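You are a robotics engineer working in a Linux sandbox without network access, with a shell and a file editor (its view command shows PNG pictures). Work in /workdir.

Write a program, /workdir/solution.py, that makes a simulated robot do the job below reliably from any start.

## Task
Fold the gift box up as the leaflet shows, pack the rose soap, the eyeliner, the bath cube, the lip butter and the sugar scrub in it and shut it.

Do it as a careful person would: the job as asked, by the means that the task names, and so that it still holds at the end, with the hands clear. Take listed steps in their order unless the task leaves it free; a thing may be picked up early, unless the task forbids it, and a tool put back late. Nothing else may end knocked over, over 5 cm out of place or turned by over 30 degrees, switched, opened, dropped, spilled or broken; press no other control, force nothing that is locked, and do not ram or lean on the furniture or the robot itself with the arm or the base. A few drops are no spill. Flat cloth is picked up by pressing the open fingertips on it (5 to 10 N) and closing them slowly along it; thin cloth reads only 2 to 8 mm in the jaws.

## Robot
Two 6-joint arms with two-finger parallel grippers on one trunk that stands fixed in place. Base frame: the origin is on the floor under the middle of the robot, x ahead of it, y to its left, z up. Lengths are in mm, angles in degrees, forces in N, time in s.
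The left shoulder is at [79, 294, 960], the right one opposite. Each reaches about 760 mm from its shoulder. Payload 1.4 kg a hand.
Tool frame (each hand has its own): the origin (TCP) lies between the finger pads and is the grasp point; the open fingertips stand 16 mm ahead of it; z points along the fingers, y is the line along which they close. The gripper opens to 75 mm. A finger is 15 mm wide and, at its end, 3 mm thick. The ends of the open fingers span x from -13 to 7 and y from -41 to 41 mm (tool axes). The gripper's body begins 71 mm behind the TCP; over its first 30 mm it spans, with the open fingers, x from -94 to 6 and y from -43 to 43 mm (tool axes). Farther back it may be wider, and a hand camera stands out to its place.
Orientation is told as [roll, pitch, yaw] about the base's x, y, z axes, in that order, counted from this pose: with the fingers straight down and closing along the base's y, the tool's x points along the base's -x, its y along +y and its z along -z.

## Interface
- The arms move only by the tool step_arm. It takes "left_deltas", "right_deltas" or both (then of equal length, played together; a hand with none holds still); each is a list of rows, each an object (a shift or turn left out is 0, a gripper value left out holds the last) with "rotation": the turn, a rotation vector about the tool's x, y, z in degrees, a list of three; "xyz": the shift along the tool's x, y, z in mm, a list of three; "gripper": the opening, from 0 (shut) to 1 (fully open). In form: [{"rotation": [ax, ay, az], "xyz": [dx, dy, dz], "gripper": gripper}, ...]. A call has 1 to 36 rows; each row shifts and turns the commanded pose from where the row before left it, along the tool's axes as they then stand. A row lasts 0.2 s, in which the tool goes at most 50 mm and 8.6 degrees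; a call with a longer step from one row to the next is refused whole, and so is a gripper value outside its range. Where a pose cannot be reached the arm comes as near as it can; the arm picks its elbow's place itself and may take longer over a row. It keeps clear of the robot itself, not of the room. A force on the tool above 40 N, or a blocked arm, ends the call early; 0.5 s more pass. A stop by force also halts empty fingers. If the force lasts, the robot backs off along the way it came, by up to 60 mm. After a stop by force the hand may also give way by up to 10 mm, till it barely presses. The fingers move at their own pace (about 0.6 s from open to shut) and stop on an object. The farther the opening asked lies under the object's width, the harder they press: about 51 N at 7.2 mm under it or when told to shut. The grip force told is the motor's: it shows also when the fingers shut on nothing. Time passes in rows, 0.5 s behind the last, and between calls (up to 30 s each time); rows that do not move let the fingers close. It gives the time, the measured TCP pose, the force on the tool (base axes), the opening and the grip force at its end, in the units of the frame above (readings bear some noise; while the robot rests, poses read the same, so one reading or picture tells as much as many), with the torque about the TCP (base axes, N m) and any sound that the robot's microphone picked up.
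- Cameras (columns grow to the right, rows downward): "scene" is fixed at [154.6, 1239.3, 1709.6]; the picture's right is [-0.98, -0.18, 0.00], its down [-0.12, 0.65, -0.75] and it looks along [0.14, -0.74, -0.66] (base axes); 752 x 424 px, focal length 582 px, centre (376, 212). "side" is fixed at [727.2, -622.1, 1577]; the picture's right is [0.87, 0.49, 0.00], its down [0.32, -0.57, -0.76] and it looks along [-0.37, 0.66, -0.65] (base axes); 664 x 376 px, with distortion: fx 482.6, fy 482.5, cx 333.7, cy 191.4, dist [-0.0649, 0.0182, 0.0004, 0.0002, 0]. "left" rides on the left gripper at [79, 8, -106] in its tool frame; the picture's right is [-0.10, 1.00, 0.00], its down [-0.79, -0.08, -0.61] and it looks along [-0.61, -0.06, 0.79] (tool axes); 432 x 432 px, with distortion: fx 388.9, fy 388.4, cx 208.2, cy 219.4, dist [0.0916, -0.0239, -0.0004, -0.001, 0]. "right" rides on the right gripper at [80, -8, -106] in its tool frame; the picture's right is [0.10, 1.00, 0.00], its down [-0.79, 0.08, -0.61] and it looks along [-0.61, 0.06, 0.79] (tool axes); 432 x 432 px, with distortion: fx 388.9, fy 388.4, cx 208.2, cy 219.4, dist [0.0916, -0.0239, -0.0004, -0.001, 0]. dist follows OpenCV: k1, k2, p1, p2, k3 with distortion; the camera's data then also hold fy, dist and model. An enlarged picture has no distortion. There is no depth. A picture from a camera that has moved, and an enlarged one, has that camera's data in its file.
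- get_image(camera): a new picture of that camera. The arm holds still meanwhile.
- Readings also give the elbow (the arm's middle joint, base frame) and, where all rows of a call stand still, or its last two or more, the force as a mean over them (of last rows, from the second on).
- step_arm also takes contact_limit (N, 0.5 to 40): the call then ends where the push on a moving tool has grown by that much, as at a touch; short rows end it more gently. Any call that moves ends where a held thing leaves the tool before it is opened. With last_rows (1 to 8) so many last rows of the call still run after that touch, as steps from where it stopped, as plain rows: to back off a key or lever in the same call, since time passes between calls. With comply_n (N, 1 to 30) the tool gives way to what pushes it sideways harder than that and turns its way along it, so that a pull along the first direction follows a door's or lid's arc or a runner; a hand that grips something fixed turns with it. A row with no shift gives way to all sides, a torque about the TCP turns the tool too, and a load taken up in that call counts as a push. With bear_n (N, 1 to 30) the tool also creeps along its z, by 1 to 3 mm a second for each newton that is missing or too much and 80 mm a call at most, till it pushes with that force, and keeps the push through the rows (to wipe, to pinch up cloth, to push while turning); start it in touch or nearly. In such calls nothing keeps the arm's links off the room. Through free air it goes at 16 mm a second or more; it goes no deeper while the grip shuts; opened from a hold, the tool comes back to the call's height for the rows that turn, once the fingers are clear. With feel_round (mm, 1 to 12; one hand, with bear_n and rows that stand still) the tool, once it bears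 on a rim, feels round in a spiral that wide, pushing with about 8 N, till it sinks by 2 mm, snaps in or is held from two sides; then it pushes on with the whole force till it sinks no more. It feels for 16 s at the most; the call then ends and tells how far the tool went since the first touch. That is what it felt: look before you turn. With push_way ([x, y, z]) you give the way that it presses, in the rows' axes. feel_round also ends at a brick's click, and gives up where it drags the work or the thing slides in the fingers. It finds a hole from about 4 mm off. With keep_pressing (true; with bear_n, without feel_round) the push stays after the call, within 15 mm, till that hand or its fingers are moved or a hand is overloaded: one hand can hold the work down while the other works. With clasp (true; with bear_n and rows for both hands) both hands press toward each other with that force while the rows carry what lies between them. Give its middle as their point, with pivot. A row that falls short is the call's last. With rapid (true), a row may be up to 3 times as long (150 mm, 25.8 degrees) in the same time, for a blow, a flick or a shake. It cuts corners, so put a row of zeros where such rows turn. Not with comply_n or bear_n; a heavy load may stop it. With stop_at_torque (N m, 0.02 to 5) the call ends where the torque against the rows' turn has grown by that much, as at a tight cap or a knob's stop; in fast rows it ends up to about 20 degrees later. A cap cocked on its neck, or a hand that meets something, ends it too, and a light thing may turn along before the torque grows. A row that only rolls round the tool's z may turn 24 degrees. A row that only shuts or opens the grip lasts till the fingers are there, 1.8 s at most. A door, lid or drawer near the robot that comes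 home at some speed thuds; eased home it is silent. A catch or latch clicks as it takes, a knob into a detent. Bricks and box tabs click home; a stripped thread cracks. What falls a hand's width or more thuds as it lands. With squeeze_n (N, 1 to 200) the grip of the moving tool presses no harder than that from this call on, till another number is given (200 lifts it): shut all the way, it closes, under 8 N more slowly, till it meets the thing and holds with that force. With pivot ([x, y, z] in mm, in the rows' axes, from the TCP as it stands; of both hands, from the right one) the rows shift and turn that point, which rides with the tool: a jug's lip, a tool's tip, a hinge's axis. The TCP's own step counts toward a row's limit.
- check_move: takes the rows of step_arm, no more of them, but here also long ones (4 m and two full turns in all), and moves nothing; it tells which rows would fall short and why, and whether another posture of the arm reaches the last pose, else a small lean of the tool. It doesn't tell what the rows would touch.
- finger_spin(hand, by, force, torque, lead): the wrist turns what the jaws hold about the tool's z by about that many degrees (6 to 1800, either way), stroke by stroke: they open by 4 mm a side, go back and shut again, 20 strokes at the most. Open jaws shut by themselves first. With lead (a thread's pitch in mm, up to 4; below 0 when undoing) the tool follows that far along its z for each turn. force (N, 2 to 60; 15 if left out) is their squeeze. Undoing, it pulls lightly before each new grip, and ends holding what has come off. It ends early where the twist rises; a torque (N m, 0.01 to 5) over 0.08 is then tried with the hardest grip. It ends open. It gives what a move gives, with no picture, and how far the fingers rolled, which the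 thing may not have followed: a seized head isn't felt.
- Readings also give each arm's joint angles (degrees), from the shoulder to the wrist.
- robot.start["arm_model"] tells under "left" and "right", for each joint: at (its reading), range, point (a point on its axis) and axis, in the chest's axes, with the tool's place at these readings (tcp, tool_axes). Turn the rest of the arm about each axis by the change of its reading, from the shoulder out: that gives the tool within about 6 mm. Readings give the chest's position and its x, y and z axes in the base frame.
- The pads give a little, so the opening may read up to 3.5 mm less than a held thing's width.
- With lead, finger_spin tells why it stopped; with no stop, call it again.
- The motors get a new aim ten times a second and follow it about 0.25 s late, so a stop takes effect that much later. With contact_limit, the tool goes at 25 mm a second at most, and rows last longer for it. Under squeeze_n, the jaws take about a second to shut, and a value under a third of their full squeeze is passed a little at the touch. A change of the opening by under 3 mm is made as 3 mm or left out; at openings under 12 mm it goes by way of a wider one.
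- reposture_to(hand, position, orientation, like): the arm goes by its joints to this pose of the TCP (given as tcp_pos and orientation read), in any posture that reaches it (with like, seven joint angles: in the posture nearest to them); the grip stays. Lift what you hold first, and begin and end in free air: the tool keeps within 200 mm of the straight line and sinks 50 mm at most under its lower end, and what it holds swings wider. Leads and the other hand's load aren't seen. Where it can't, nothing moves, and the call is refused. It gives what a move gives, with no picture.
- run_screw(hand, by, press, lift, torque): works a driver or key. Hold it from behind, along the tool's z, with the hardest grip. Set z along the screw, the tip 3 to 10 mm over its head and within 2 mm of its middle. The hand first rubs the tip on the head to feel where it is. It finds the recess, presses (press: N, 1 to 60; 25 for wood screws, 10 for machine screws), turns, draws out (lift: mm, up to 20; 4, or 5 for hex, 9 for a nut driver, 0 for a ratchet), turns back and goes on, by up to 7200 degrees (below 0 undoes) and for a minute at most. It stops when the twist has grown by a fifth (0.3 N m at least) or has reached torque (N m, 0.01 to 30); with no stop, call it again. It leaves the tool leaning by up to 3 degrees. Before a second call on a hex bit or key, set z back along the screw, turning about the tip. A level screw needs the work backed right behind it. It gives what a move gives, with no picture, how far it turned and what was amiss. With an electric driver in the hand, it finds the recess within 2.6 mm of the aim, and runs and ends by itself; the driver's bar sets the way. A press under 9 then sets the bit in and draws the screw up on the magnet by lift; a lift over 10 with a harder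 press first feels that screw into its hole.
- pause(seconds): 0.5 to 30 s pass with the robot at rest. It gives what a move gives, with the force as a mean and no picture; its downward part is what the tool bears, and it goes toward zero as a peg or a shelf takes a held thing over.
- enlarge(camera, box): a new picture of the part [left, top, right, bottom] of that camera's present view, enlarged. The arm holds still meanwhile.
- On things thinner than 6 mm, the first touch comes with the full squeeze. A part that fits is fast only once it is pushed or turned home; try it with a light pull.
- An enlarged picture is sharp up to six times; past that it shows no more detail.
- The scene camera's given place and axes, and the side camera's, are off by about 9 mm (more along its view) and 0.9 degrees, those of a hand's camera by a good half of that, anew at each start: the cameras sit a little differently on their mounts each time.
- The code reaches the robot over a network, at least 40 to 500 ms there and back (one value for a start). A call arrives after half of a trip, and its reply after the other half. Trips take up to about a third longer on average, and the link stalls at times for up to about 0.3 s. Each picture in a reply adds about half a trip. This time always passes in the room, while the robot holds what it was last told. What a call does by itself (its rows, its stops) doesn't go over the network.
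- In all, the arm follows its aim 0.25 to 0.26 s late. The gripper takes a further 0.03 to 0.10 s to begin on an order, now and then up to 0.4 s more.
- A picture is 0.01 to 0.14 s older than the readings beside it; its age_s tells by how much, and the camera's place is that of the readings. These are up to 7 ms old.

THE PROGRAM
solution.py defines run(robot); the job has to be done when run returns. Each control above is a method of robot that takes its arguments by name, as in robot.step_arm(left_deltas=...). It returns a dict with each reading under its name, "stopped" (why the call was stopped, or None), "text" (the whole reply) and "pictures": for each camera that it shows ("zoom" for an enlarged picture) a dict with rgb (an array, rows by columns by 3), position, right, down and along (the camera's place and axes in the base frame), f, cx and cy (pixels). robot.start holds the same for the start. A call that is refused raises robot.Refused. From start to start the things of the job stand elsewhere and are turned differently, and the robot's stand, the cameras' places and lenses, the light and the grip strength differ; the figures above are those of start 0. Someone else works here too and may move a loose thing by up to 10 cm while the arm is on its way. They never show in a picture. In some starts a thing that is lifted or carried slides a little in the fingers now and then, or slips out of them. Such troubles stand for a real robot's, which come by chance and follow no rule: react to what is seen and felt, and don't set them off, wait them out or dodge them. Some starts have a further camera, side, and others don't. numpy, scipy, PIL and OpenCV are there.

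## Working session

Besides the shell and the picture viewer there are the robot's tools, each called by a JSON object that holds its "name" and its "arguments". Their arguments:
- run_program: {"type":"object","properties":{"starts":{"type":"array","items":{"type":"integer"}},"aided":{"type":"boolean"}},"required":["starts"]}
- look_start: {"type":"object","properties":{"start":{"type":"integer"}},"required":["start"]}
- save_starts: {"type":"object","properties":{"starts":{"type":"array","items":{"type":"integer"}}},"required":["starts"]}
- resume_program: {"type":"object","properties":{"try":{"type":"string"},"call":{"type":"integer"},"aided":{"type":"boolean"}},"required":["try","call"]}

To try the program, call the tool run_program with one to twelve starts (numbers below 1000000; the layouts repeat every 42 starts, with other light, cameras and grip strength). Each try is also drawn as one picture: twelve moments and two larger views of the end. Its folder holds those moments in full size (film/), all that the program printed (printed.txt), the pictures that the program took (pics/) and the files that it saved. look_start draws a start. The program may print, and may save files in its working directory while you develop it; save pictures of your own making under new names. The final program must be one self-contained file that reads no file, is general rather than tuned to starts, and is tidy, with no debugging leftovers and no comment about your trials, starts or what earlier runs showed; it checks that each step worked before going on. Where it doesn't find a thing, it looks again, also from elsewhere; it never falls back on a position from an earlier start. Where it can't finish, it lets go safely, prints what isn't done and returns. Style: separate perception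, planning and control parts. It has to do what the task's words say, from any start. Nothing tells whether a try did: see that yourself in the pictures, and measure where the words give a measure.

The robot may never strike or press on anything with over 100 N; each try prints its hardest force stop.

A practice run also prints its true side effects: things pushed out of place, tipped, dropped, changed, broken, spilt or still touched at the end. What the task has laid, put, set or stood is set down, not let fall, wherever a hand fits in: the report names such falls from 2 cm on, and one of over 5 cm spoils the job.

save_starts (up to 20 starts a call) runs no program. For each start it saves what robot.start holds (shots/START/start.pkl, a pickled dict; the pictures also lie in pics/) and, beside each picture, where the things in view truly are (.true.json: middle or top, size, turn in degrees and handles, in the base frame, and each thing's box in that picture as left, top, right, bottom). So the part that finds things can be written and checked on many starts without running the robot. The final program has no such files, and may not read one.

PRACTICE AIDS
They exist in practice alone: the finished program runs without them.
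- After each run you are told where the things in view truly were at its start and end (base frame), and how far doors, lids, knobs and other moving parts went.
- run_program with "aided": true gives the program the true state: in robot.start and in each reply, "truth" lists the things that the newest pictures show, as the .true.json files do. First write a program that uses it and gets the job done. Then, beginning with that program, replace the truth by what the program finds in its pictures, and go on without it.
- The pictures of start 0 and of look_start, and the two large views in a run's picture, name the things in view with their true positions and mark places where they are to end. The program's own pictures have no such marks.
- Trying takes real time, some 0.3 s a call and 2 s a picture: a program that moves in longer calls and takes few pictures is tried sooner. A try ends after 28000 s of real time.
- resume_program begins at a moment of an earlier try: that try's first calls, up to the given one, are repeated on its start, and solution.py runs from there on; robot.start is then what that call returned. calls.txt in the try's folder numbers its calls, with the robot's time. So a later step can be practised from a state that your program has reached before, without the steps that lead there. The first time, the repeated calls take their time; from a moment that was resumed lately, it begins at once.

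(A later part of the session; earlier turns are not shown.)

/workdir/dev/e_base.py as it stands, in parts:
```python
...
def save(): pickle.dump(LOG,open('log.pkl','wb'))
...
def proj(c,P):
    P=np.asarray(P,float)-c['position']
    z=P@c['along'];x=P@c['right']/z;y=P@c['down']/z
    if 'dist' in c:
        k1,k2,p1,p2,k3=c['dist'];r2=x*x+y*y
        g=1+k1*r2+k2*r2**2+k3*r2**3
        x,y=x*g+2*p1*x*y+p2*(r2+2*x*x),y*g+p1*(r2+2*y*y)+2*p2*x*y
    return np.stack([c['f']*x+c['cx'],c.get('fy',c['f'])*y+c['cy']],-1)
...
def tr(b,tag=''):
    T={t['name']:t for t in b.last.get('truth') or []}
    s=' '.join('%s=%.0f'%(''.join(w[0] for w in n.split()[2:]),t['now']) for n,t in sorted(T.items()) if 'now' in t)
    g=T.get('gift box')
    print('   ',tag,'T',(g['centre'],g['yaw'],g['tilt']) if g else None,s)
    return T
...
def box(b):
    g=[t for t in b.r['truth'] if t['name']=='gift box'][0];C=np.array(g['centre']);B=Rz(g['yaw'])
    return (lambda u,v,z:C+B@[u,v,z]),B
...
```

View /workdir/tmp/m.png

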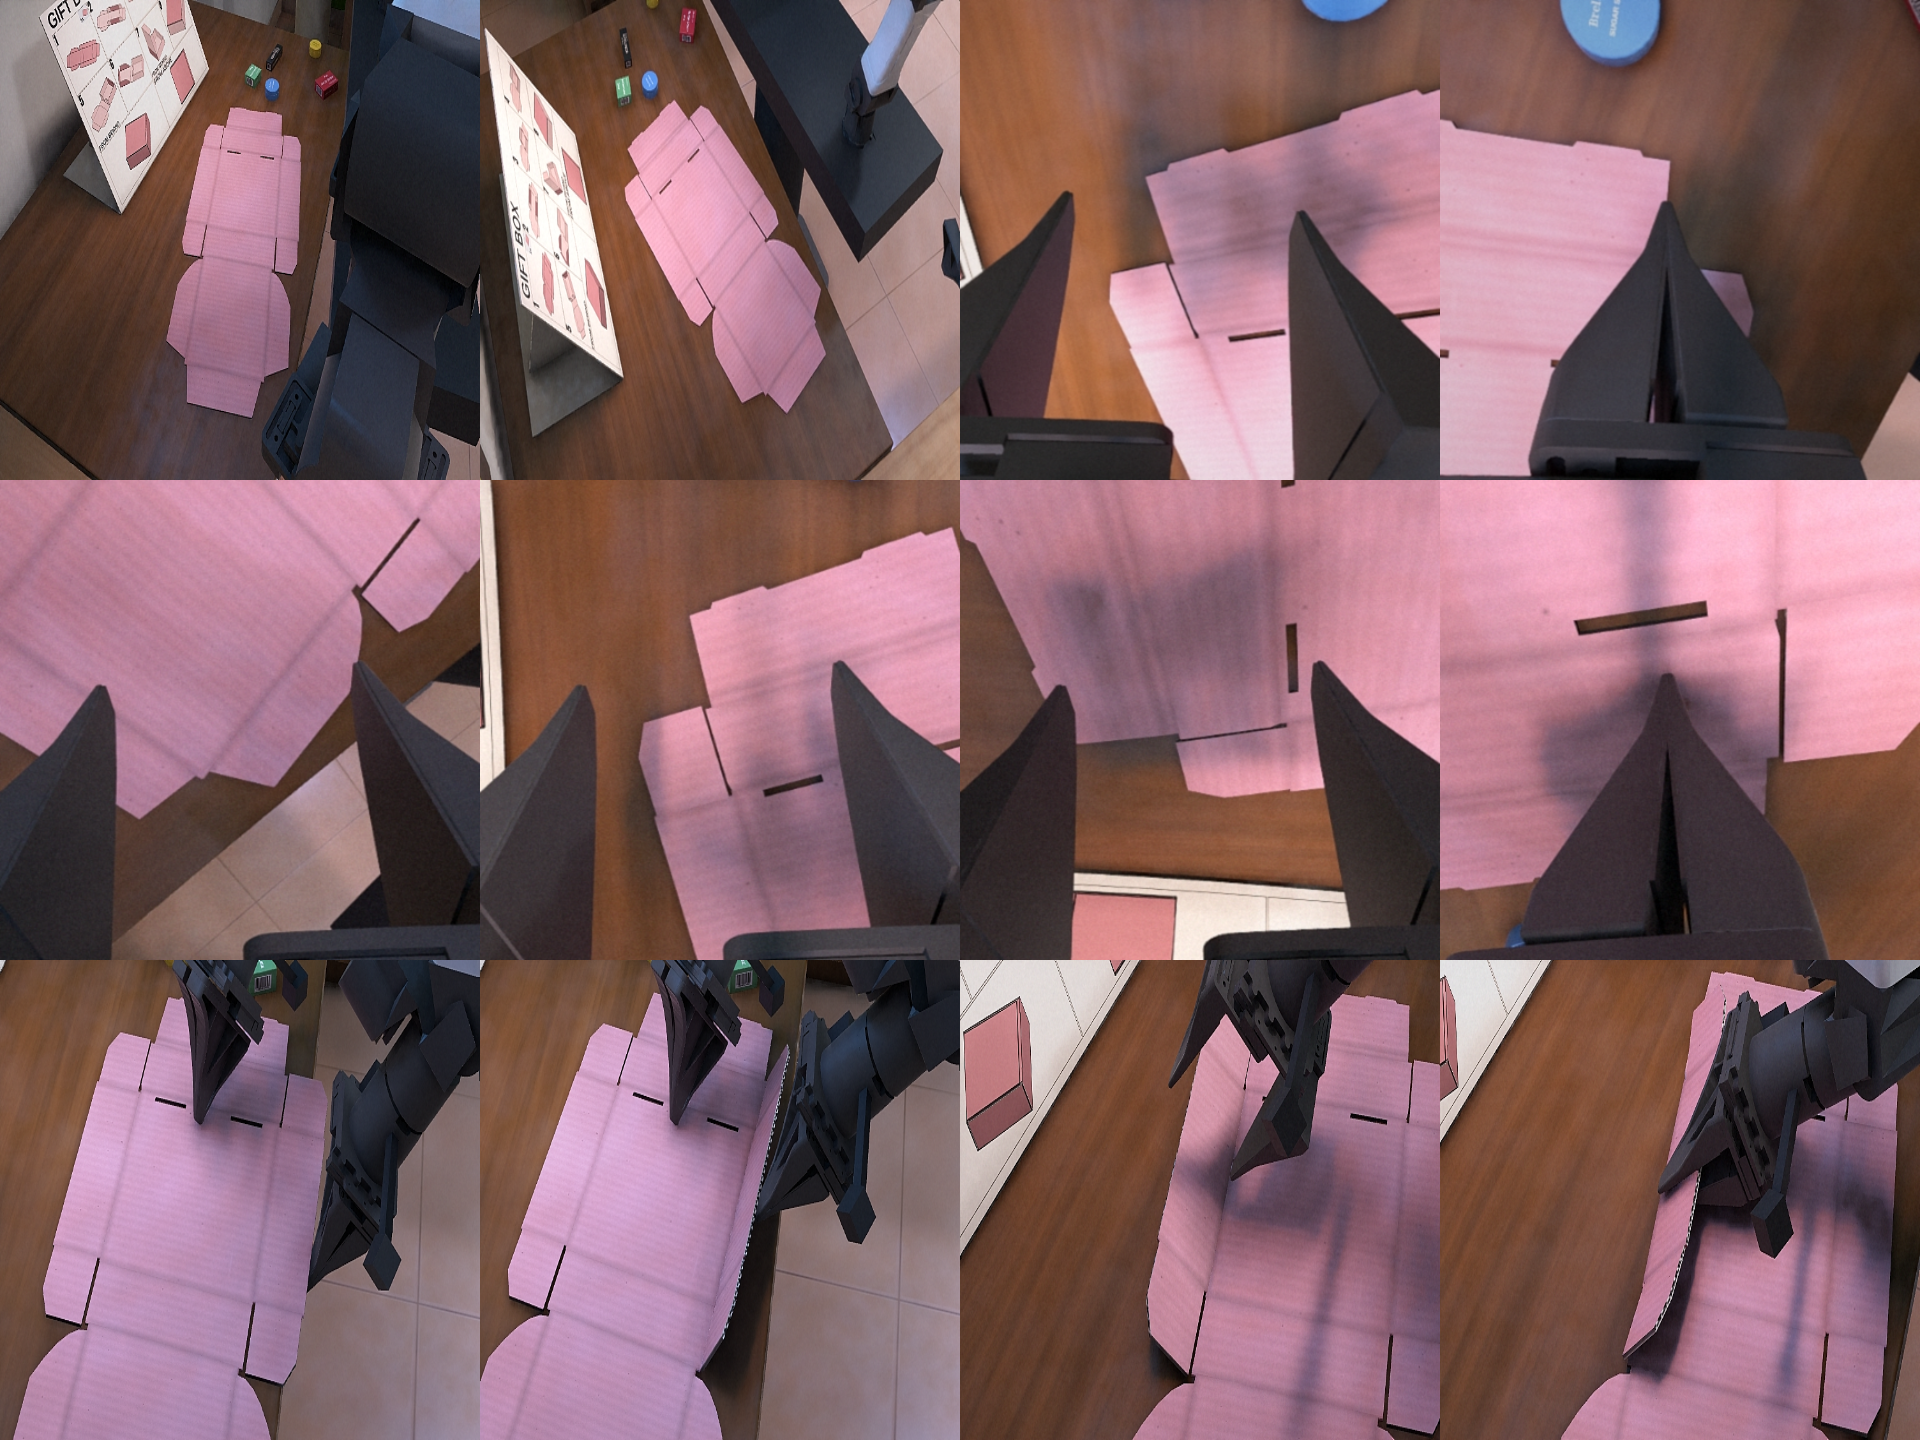

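```bash
mkdir -p /workdir/src && cd /workdir && cat > src/a_geometry.py <<'EOF'
"""Fold the gift box, pack the five gifts and shut it.

The file has five parts: geometry, models (robot and box), perception, planning and control.
Lengths are in mm, angles in degrees, forces in N.
"""
import itertools
from dataclasses import dataclass, field, replace

import cv2
import numpy as np
from scipy import ndimage

# ======================================================================================
# Geometry
# ======================================================================================

X, Y, UP = np.eye(3)
TABLE_Z = 740.0


def unit(v):
    v = np.asarray(v, float)
    return v / np.linalg.norm(v, axis=-1, keepdims=True)


def cross(a, b):
    return np.array([a[1] * b[2] - a[2] * b[1], a[2] * b[0] - a[0] * b[2], a[0] * b[1] - a[1] * b[0]])


def sind(angle):
    return np.sin(np.radians(angle))


def cosd(angle):
    return np.cos(np.radians(angle))


def wrap(angle, period=360.0):
    return (angle + period / 2) % period - period / 2


def turn(vector):
    """Rotation matrix of a rotation vector."""
    return cv2.Rodrigues(np.radians(np.asarray(vector, float)))[0]


def turn_vector(rotation):
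    return np.degrees(cv2.Rodrigues(np.ascontiguousarray(rotation))[0].ravel())


def heading(angle):
    return np.array([cosd(angle), sind(angle), 0.0])


def bearing(v):
    return np.degrees(np.arctan2(v[1], v[0]))


def flat(p, z=0.0):
    return np.array([p[0], p[1], z], float)


def polygon_planes(polygon):
    """Outward normals and offsets of the sides of a convex polygon."""
    polygon = np.asarray(polygon, float)
    step = np.roll(polygon, -1, 0) - polygon
    normals = unit(np.stack([step[:, 1], -step[:, 0]], 1))
    normals *= np.sign(((polygon - polygon.mean(0)) * normals).sum(1))[:, None]
    return normals, (normals * polygon).sum(1)


def sample_image(image, pixels):
    """Bilinear values of an image at pixel places of any shape."""
    places = np.asarray(pixels, np.float32).reshape(-1, 2)
    count = len(places)
    places = np.pad(places, ((0, -count % 1024 + 1024 * (count == 0)), (0, 0))).reshape(-1, 1024, 2)
    values = cv2.remap(image, places, None, cv2.INTER_LINEAR, borderMode=cv2.BORDER_REPLICATE)
    return values.reshape(-1, *image.shape[2:])[:count].reshape(np.shape(pixels)[:-1] + image.shape[2:])


@dataclass(frozen=True, eq=False)
class Camera:
    """A pinhole camera; the columns of `axes` are its right, down and along directions."""
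    position: np.ndarray
    axes: np.ndarray
    focal: np.ndarray
    centre: np.ndarray
    dist: np.ndarray
    size: np.ndarray

    @classmethod
    def of(cls, picture):
        axes = np.stack([picture[k] for k in ("right", "down", "along")], 1).astype(float)
        u, _, vt = np.linalg.svd(axes)
        return cls(np.array(picture["position"], float), u @ vt,
                   np.array([picture["f"], picture.get("fy", picture["f"])], float),
                   np.array([picture["cx"], picture["cy"]], float),
                   np.array(picture.get("dist", np.zeros(5)), float),
                   np.array(picture["rgb"].shape[1::-1]))

    def placed(self, position, axes):
        return replace(self, position=position, axes=axes)

    def nudged(self, change):
        """The camera shifted and turned by six numbers in its own axes."""
        return self.placed(self.position + self.axes @ change[:3], self.axes @ turn(change[3:]))

    def depth(self, points):
        return (points - self.position) @ self.axes[:, 2]

    def project(self, points):
        local = (points - self.position) @ self.axes
        xy = local[..., :2] / np.maximum(local[..., 2:], 1.0)
        if self.dist.any():
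            k1, k2, p1, p2, k3 = self.dist
            x, y = xy[..., 0], xy[..., 1]
            r2 = np.minimum(x * x + y * y, 1.5)
            gain = 1 + r2 * (k1 + r2 * (k2 + r2 * k3))
            xy = np.stack([x * gain + 2 * p1 * x * y + p2 * (r2 + 2 * x * x),
                           y * gain + p1 * (r2 + 2 * y * y) + 2 * p2 * x * y], -1)
        return xy * self.focal + self.centre

    def rays(self, pixels):
        pixels = np.asarray(pixels, float)
        matrix = np.array([[self.focal[0], 0, self.centre[0]], [0, self.focal[1], self.centre[1]], [0, 0, 1]])
        xy = cv2.undistortPoints(pixels.reshape(-1, 1, 2), matrix, self.dist).reshape(pixels.shape)
        return np.concatenate([xy, np.ones_like(xy[..., :1])], -1) @ self.axes.T

    def on_level(self, pixels, z):
        rays = self.rays(pixels)
        return self.position + rays * ((z - self.position[2]) / np.minimum(rays[..., 2:], -1e-3))

    def shows(self, pixels, border=2.0):
        return ((pixels > border) & (pixels < self.size - 1 - border)).all(-1)
EOF
cat > src/c_box.py <<'EOF'


# ======================================================================================
# Models: the box
# ======================================================================================
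# The flat blank has the axes u (to the box's right) and v (to its back); w is across the card.

CARD = 3.0
FLOOR_Z = TABLE_Z + CARD


@dataclass(frozen=True, eq=False)
class Panel:
    """A convex panel. Its first side is the crease to its parent; `cut` lists its cut edges as polylines."""
    parent: str
    hinge: tuple
    outward: tuple
    outline: tuple
    cut: tuple

    def mirrored(self, parent):
        def flip(points):
            return tuple((-u, v) for u, v in points)
        return Panel(parent, *flip((self.hinge, self.outward)), flip(self.outline), tuple(map(flip, self.cut)))


def _panels():
    def both(*lines):
        return lines + tuple(tuple((-u, v) for u, v in line) for line in lines)

    def trapezium(a, b):
        return ((-a[0], a[1]), a, b, (-b[0], b[1]))

    def ear(s):
        rim = ((132.4, 84.6 * s), (132.4, 123.5 * s), (122.1, 143.3 * s), (84.9, 143.3 * s), (84.9, 84.6 * s))
        return Panel("right side", (108.0, 83.2 * s), (0, s), ((84.9, 83.2 * s), (132.4, 83.2 * s)) + rim[1:-1], (rim,))

    wing = ((77.5, 146.0), (85.7, 148.1), (94.4, 153.7), (104.2, 164.3), (113.0, 178.0), (121.9, 196.0),
            (121.9, 278.7), (77.7, 296.4))
    right = {
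        "side": Panel("base", (81.5, 0.0), (1, 0), ((81.5, -84.6), (81.5, 84.6), (134.3, 84.6), (134.3, -84.6)),
                      (((134.3, -84.6), (134.3, 84.6)),)),
        "front ear": ear(-1), "back ear": ear(1),
        "wing": Panel("lid", (76.8, 237.0), (1, 0), wing[-1:] + wing[:-1], (wing,))}
    panels = {
        "base": Panel(None, (0.0, 0.0), (0, 1), trapezium((81.5, -86.5), (81.5, 86.5)), ()),
        "front": Panel("base", (0.0, -86.5), (0, -1), trapezium((82.8, -86.5), (82.8, -141.0)),
                       both(((82.8, -88.0), (82.8, -141.0)))),
        "top": Panel("front", (0.0, -139.5), (0, -1), trapezium((78.5, -139.5), (78.5, -146.3)), ()),
        "inner": Panel("top", (0.0, -146.3), (0, -1), trapezium((78.5, -146.3), (75.4, -197.4)),
                       both(((78.5, -146.3), (75.4, -197.4), (63.0, -197.4)), ((60.1, -200.5), (29.5, -200.5)))
                       + (((26.0, -197.4), (-26.0, -197.4)),)),
        "back": Panel("base", (0.0, 86.5), (0, 1), trapezium((81.4, 86.5), (81.4, 139.8)),
                      both(((81.4, 88.0), (81.4, 139.8)))),
        "lid": Panel("back", (0.0, 139.5), (0, 1), trapezium((77.4, 139.5), (77.4, 302.4)), ()),
        "tuck": Panel("lid", (0.0, 302.4), (0, 1), trapezium((71.8, 302.4), (60.3, 348.0)),
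                      (((71.8, 304.0), (60.3, 348.0), (-60.3, 348.0), (-71.8, 304.0)),))}
    for name, panel in right.items():
        panels["right " + name] = panel
        panels["left " + name] = panel.mirrored(panel.parent.replace("right", "left"))
    return panels


PANELS = _panels()
NAMES = list(PANELS)
INDEX = {name: i for i, name in enumerate(NAMES)}
SLOTS = [((s * 26.2, -82.6), (s * 63.3, -82.6), (s * 63.3, -77.6), (s * 26.2, -77.6)) for s in (1, -1)]
_PLANES = [polygon_planes(panel.outline) for panel in PANELS.values()]
SIDE_NORMALS = np.array([np.resize(n, (8, 2)) for n, _ in _PLANES])
SIDE_OFFSETS = np.array([np.resize(d, 8) for _, d in _PLANES])


class Box:
    """The box's state: x, y and yaw of its base, then the angle of each crease."""

    def __init__(self, values):
        self.values = np.array(values, float)
        self.axes = turn(UP * self.values[2])
        self.centre = flat(self.values, TABLE_Z + CARD / 2)
        rotations, origins = [self.axes], [self.centre]
        for name, angle in zip(NAMES[1:], self.values[3:]):
            panel = PANELS[name]
            rotation, origin = rotations[INDEX[panel.parent]], origins[INDEX[panel.parent]]
            hinge = flat(panel.hinge)
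            bent = rotation @ turn([panel.outward[1] * angle, -panel.outward[0] * angle, 0])
            rotations.append(bent)
            origins.append(origin + (rotation - bent) @ hinge)
        self.rotations, self.origins = np.array(rotations), np.array(origins)

    @classmethod
    def blank(cls, x, y, yaw):
        return cls([x, y, yaw] + [0] * (len(NAMES) - 1))

    @staticmethod
    def slot(name):
        return 2 + INDEX[name]

    def __getitem__(self, name):
        return self.values[self.slot(name)]

    @property
    def place(self):
        return self.values[:3]

    def moved(self, place):
        return Box(np.concatenate([place, self.values[3:]]))

    def bent(self, angles):
        values = self.values.copy()
        for name, angle in angles.items():
            values[self.slot(name)] = angle
        return Box(values)

    def at(self, u, v, height=0.0):
        """A point in the base's axes, at a height over the table."""
        return flat(self.centre + self.axes @ [u, v, 0], TABLE_Z + height)

    def local(self, points):
        return (points - flat(self.centre, TABLE_Z)) @ self.axes

    def on(self, name, u, v, w=0.0):
        """Where a point of the flat blank is now."""
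        return self.origins[INDEX[name]] + self.rotations[INDEX[name]] @ [u, v, w]

    def carry(self, owners, points):
        return self.origins[owners] + np.einsum("nij,nj->ni", self.rotations[owners], points)

    def in_panels(self, points):
        """Points in the axes of each panel: panels x points x 3."""
        return (points[None] - self.origins[:, None]) @ self.rotations

    @staticmethod
    def beyond_outline(local):
        """How far points, given for each panel, lie outside its outline."""
        return (local[..., :2] @ SIDE_NORMALS.transpose(0, 2, 1) - SIDE_OFFSETS[:, None]).max(-1)

    def distances(self, points):
        """Distance of points to each panel: panels x points."""
        local = self.in_panels(points)
        return np.hypot(np.maximum(self.beyond_outline(local), 0), local[..., 2]) - CARD / 2

    def crossings(self, eye, points, slack=0.0):
        """Where the rays from `eye` through points meet each panel, in mm behind the points (inf: not at all)."""
        start = self.in_panels(eye[None])
        way = self.in_panels(points) - start
        share = -start[..., 2] / np.where(np.abs(way[..., 2]) < 1e-6, 1e-6, way[..., 2])
        hit = (self.beyond_outline(start + way * share[..., None]) < slack) & (share > 0)
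        return np.where(hit, (share - 1) * np.linalg.norm(points - eye, axis=1), np.inf)

    def corners(self, names=NAMES):
        return np.array([self.on(name, u, v) for name in names for u, v in PANELS[name].outline])
EOF
cat > tmp/e_fit0.py <<'EOF'
# first edge fitter (flat blank), for the arm error study
exec(open('/workdir/src/a_geometry.py').read());exec(open('/workdir/src/c_box.py').read())
def _samples(sp=5.0):
    O,P,N=[],[],[]
    for i,(n,p) in enumerate(PANELS.items()):
        c=np.mean(p.outline,0)
        lines=[(l,c,1) for l in p.cut]
        if n=='base': lines=[(s+s[:1],np.mean(s,0),-1) for s in SLOTS]
        for l,c,sg in lines:
            for a,b in zip(l,l[1:]):
                a,b=np.array(a),np.array(b);L=np.linalg.norm(b-a);t=(b-a)/L;nn=np.array([t[1],-t[0]]);nn*=sg*np.sign(nn@(a-c))
                k=max(1,round(L/sp))
                for j in range(k): O.append(i);P.append([*(a+(b-a)*(j+.5)/k),0]);N.append([*nn,0])
    return np.array(O),np.array(P),np.array(N)
OW,SP,SN=_samples()
def fit_cam(rgb,cam,box,rad=(50,30,15,8,4,3),prior=(15,15,15,4,4,4),dbg=False):
    im=rgb.astype(np.float32);R,G,B=im[...,0],im[...,1],im[...,2]
    V=cv2.GaussianBlur(B+1.0*(B-G),(0,0),0.7)
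    pink=(((B-G)>0.06*R)&((R-G)>0.14*R)&(R>105)).astype(np.float32)
    dark=cv2.dilate((cv2.blur(R,(5,5))<95).astype(np.uint8)&(cv2.blur(B-0.62*R,(5,5))>0),np.ones((3,3)))
    dark=cv2.dilate(cv2.morphologyEx(dark,cv2.MORPH_OPEN,np.ones((13,13))),np.ones((9,9))).astype(np.float32)
    P=box.carry(OW,SP+[0,0,1.5]);Tn=box.carry(OW,SP+[0,0,1.5]+np.cross(SN,UP));No=box.carry(OW,SP+[0,0,1.5]+SN)
    x=np.zeros(6);W0=np.diag(1/np.array(prior,float)**2)
    for r in np.repeat(rad,2):
        c=cam.nudged(x);p=c.project(P);t=unit(c.project(Tn)-p);n=np.stack([t[:,1],-t[:,0]],1);n*=np.sign(((c.project(No)-p)*n).sum(1))[:,None]
        s=np.arange(-r-3,r+3.01,1.0 if r>8 else 0.5);q=p[:,None]+n[:,None]*s[:,None]
        v=sample_image(V,q);k=2 if r<=8 else 2
        g=np.zeros_like(v);g[:,k:-k]=(v[:,:-2*k]-v[:,2*k:])/(v[:,:-2*k]+30)
        g*=sample_image(cv2.dilate(pink,np.ones((5,5))),q-2*n[:,None])*(1-sample_image(dark,q))*c.shows(q,3)
        g2=g*np.exp(-.5*(s/r)**2);j=np.clip(g2.argmax(1),1,len(s)-2);i=np.arange(len(j))
        a,b,d=g[i,j-1],g[i,j],g[i,j+1];off=s[j]+(s[1]-s[0])*np.clip(.5*(a-d)/np.minimum(a-2*b+d,-1e-6),-1,1)
        ok=(b>0.15)&(c.depth(P)>30)
        J=np.stack([((cam.nudged(x+e*.01).project(P)-p)*n).sum(1)/.01 for e in np.eye(6)],1)
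        dx=np.zeros(6);sg=max(r/4,0.6)
        for it in range(6):
            e=off-J@dx;w=ok/(1+(e/sg)**2)**2/sg**2/3
            H=J.T@(J*w[:,None])+W0;dx=np.linalg.solve(H,J.T@(w*off)-W0@x)
        x=x+dx
    good=ok&(abs(e)<1.5)
    out=dict(x=x,cam=cam.nudged(x),cov=np.linalg.inv(H),n=good.sum(),nok=ok.sum(),rms=np.sqrt(np.mean(e[good]**2)) if good.any() else 9,res=np.where(good,e/np.maximum(((c.project(No)-p)*n).sum(1),.05),np.nan))
    if dbg:
        v=rgb.copy()
        for pp,o in zip(cam.project(P),good):
            if cam.shows(pp): cv2.circle(v,tuple(np.round(pp).astype(int)),1,(255,255,0),-1)
        for pp,o in zip(out['cam'].project(P),good):
            if cam.shows(pp): cv2.circle(v,tuple(np.round(pp).astype(int)),1,(0,255,0) if o else (0,0,255),-1)
        out['img']=v
    return out
def truth_box(T):
    m={'left side':(-107.9,0),'right side':(107.9,0)}
    A,B=[],[]
    for t in T:
        n=t['name'].replace('gift box ','').replace(' wall','').replace('wall ','').replace('lid wing','wing').replace('lid flap','tuck')
        if 'pivot' in t and n in PANELS and n not in('left wing','right wing') and 'ear' not in n: A.append(PANELS[n].hinge);B.append(t['pivot'][:2])
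        if t['name']=='gift box': A.append((0,0));B.append(t['centre'][:2]);y0=t['yaw']
    A,B=np.array(A,float),np.array(B,float);a,b=A-A.mean(0),B-B.mean(0)
    yaw=np.degrees(np.arctan2((a[:,0]*b[:,1]-a[:,1]*b[:,0]).sum(),(a*b).sum())) if len(A)>2 else y0
    yaw=np.clip(yaw,y0-.5,y0+.5)
    c=B.mean(0)-turn(UP*yaw)[:2,:2]@A.mean(0)
    return Box.blank(*c,yaw)
EOF
cat > tmp/t1.py <<'EOF'
exec(open('/workdir/tmp/e_fit0.py').read())
import pickle;from PIL import Image
np.set_printoptions(precision=1,suppress=True,linewidth=200)
ALL={}
for st in (18,28,9):
    S=pickle.load(open(f'/workdir/runs/022_start{st}/snaps.pkl','rb'));ims=[]
    b0=truth_box(S[0]['truth']);print(st,b0.place)
    for i,s in enumerate(S):
        cam=Camera.of(s['pic']);b=b0 if s['tag'] in('zoom','free') else truth_box(s['truth'])
        o=fit_cam(s['pic']['rgb'],cam,b,dbg=True,rad=(50,30,15,8,4,3) if s['tag']!='zoom' else (15,8,4,3));ims.append(cv2.resize(o.pop('img'),(330,330)));s['fit']={k:v for k,v in o.items() if k!='cam'};s['box']=b.values
        if st==18: print(i,s['h'],s['tag'],o['x'],np.sqrt(np.diag(o['cov'])),o['n'],o['nok'],'%.2f'%o['rms'])
    ALL[st]=S
    if st==18: Image.fromarray(np.vstack([np.hstack(ims[i:i+6]) for i in range(0,30,6)])).save('/workdir/tmp/m.png')
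pickle.dump(ALL,open('/workdir/tmp/fits.pkl','wb'))
EOF
time python tmp/t1.py
```

```text
18 [384.8 136.9   7.2]
0 scene zoom [ 1.8  4.1 -0.3 -0.9 -0.3 -0.2] [2.8 2.  1.2 0.1 0.2 0.2] 359 360 0.32
1 side zoom [ 9.3 -7.1 17.4 -0.4 -0.4  0.1] [3.5 5.3 1.7 0.2 0.1 0.1] 403 404 0.34
2 right free [ 1.8 -9.1 -6.8  2.8 -0.1  2.3] [2.6 3.5 2.1 0.7 0.6 0.3] 83 88 0.47
3 right free [ 4.  -8.1 -4.3  2.9  2.2  2.4] [2.9 3.9 1.2 0.8 0.6 0.2] 74 76 0.56
4 right free [  3.  -10.3  -4.3   3.   -0.3   2.2] [ 8.9 10.9  5.2  2.7  2.3  0.6] 23 23 0.20
5 right free [12.1 -8.4 -0.7  1.7  2.2  3. ] [9.4 2.8 3.2 0.6 2.  0.5] 53 63 0.44
6 right free [12.   8.   0.1  1.  -5.5  1.7] [5.  2.  0.9 0.4 1.1 0.2] 109 111 0.35
7 right free [ -0.3 -10.8  -4.5   3.2   0.9   2.2] [1.7 2.6 1.3 0.6 0.4 0.2] 41 45 0.39
8 right free [-2.5 -2.4 -4.5  4.1 -2.   0.3] [2.6 2.3 1.2 0.5 0.6 0.3] 80 82 0.65
9 right free [-3.4  4.7 -4.7  3.4 -2.9  1.5] [3.  3.9 0.9 0.9 0.7 0.2] 84 85 0.37
10 right free [ 7.6  1.  11.7 -1.2 -5.  -0.5] [1.8 1.8 1.  0.4 0.4 0.1] 84 95 0.38
11 left free [-6.3 -6.4 16.7 -1.7  3.6 -2.5] [7.4 4.  4.7 0.9 1.7 0.2] 50 54 0.32
12 left free [-5.9  8.2  8.7  1.1  0.3 -3.2] [3.8 4.1 1.5 0.8 0.7 0.1] 88 90 0.58
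13 left free [-0.7 -0.  16.2 -0.6  0.4 -3.9] [10.6  7.2  2.3  1.8  2.7  0.4] 33 39 0.30
14 left free [-1.8  3.9 10.4  0.7  1.7 -2.8] [3.6 3.  1.  0.6 0.7 0.2] 112 112 0.46
15 left free [-6.5 -3.9 15.5 -1.4  3.1 -3. ] [8.8 9.  5.2 2.  2.1 0.3] 44 49 0.36
16 left free [-5.5 -2.6 11.6 -0.3  2.  -3.4] [2.5 1.7 0.7 0.4 0.6 0.3] 66 71 0.35
17 left free [-6.3 -3.2  7.9 -1.3  3.2 -3.3] [1.8 3.5 1.6 0.7 0.4 0.2] 108 110 0.34
18 left free [-5.1 -1.7 10.5 -1.6  2.7 -2.5] [2.4 1.6 2.2 0.3 0.4 0.2] 96 97 0.41
19 left free [-1.2  2.3 -0.8  0.7  1.1 -4. ] [11.   9.6 14.4  1.2  1.5  0.5] 47 48 0.23
20 left free [-2.6 -3.3  8.  -1.1  1.1 -3.8] [8.8 8.7 3.4 2.4 2.4 0.6] 52 52 0.56
21 left free [ 1.9  1.5  2.3 -0.7  0.9 -1.3] [11.8 11.6 13.1  2.4  2.5  2.3] 10 12 0.59
22 left free [-13.4   3.6  17.1  -0.    4.   -2.6] [2.3 3.9 1.1 0.9 0.6 0.2] 64 68 0.54
23 left free [-5.4  5.9 16.8  0.9  3.4 -2.3] [9.8 9.2 5.7 1.8 2.  0.3] 80 84 0.49
24 left free [ 0.5  2.4  1.4 -0.3  0.9 -3.3] [6.3 7.2 8.5 1.6 1.6 0.7] 64 69 0.48
25 left free [-0.  -2.8 10.9 -1.7 -0.1 -3.2] [9.6 9.4 2.7 2.  2.1 0.4] 69 72 0.56
26 left free [ 0.5  0.4  8.9 -0.7 -0.3 -3.5] [11.3 11.4  5.2  2.2  2.3  0.6] 43 46 0.42
27 left above [-9.8 -2.9 11.5 -0.8  2.5 -2.7] [1.  1.4 0.8 0.5 0.4 0.2] 52 63 0.55
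28 left touch [-9.8 -2.9 10.5 -0.8  2.6 -2.6] [1.  1.2 0.8 0.4 0.4 0.2] 47 54 0.65
29 left load [-9.  -2.1  9.2 -0.6  2.9 -2.5] [1.  1.1 0.8 0.4 0.4 0.2] 48 58 0.61
30 left load [-8.1 -0.6  7.3 -0.8  3.3 -2.2] [1.  1.1 0.8 0.4 0.4 0.2] 44 58 0.49
31 left load [-9.6  1.2  9.1 -0.3  2.7 -2.6] [0.9 1.1 0.8 0.4 0.4 0.2] 47 55 0.62
32 left load [-4.9 -1.1  6.1 -0.8  3.6 -2. ] [1.  1.1 0.9 0.4 0.4 0.2] 45 59 0.53
33 left load [-7.6  1.6  9.3 -1.2  3.2 -1.9] [0.9 1.2 0.9 0.4 0.4 0.2] 46 56 0.62
34 left load [-8.1 -2.8  5.  -0.1  3.3 -2.6] [1.  1.1 0.8 0.4 0.4 0.2] 45 58 0.56
35 left above [-9.3 -4.4 10.9 -0.7  2.6 -2.8] [1.  1.3 0.8 0.4 0.4 0.2] 50 62 0.58
36 left above [-8.  -3.   6.1 -1.6  1.8 -3.6] [1.7 0.9 1.9 0.3 0.6 0.4] 61 66 0.59
37 left touch [-9.8 -2.2  7.1 -1.6  2.5 -3.1] [1.5 0.8 1.9 0.3 0.6 0.3] 60 67 0.52
38 left load [-7.2 -2.   4.7 -1.3  2.6 -3. ] [1.4 0.8 1.9 0.3 0.6 0.4] 62 67 0.58
39 left load [-2.5 -0.   3.9 -1.7  3.5 -2.7] [1.4 0.8 1.9 0.3 0.6 0.4] 61 68 0.59
40 left load [-6.1 -0.7  4.  -1.4  2.7 -2.7] [1.3 0.8 1.9 0.3 0.5 0.3] 62 68 0.57
41 left load [ 0.7 -0.3  2.1 -1.8  4.  -2.8] [1.3 0.9 2.  0.4 0.5 0.4] 61 68 0.58
42 left load [-2.6  1.5  5.  -2.1  3.5 -2.7] [1.3 0.9 1.9 0.3 0.5 0.3] 61 68 0.52
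43 left load [-3.1 -2.4  1.3 -1.   3.4 -2.9] [1.3 0.9 1.9 0.3 0.5 0.4] 62 68 0.54
44 left above [-8.6 -4.8  5.7 -1.4  2.  -3.5] [1.6 1.  2.  0.3 0.6 0.4] 61 67 0.52
28 [391.1 108.9  -7. ]
9 [464.  82.   0.]
real	0m7.222s
user	0m6.985s
sys	0m0.364s
```

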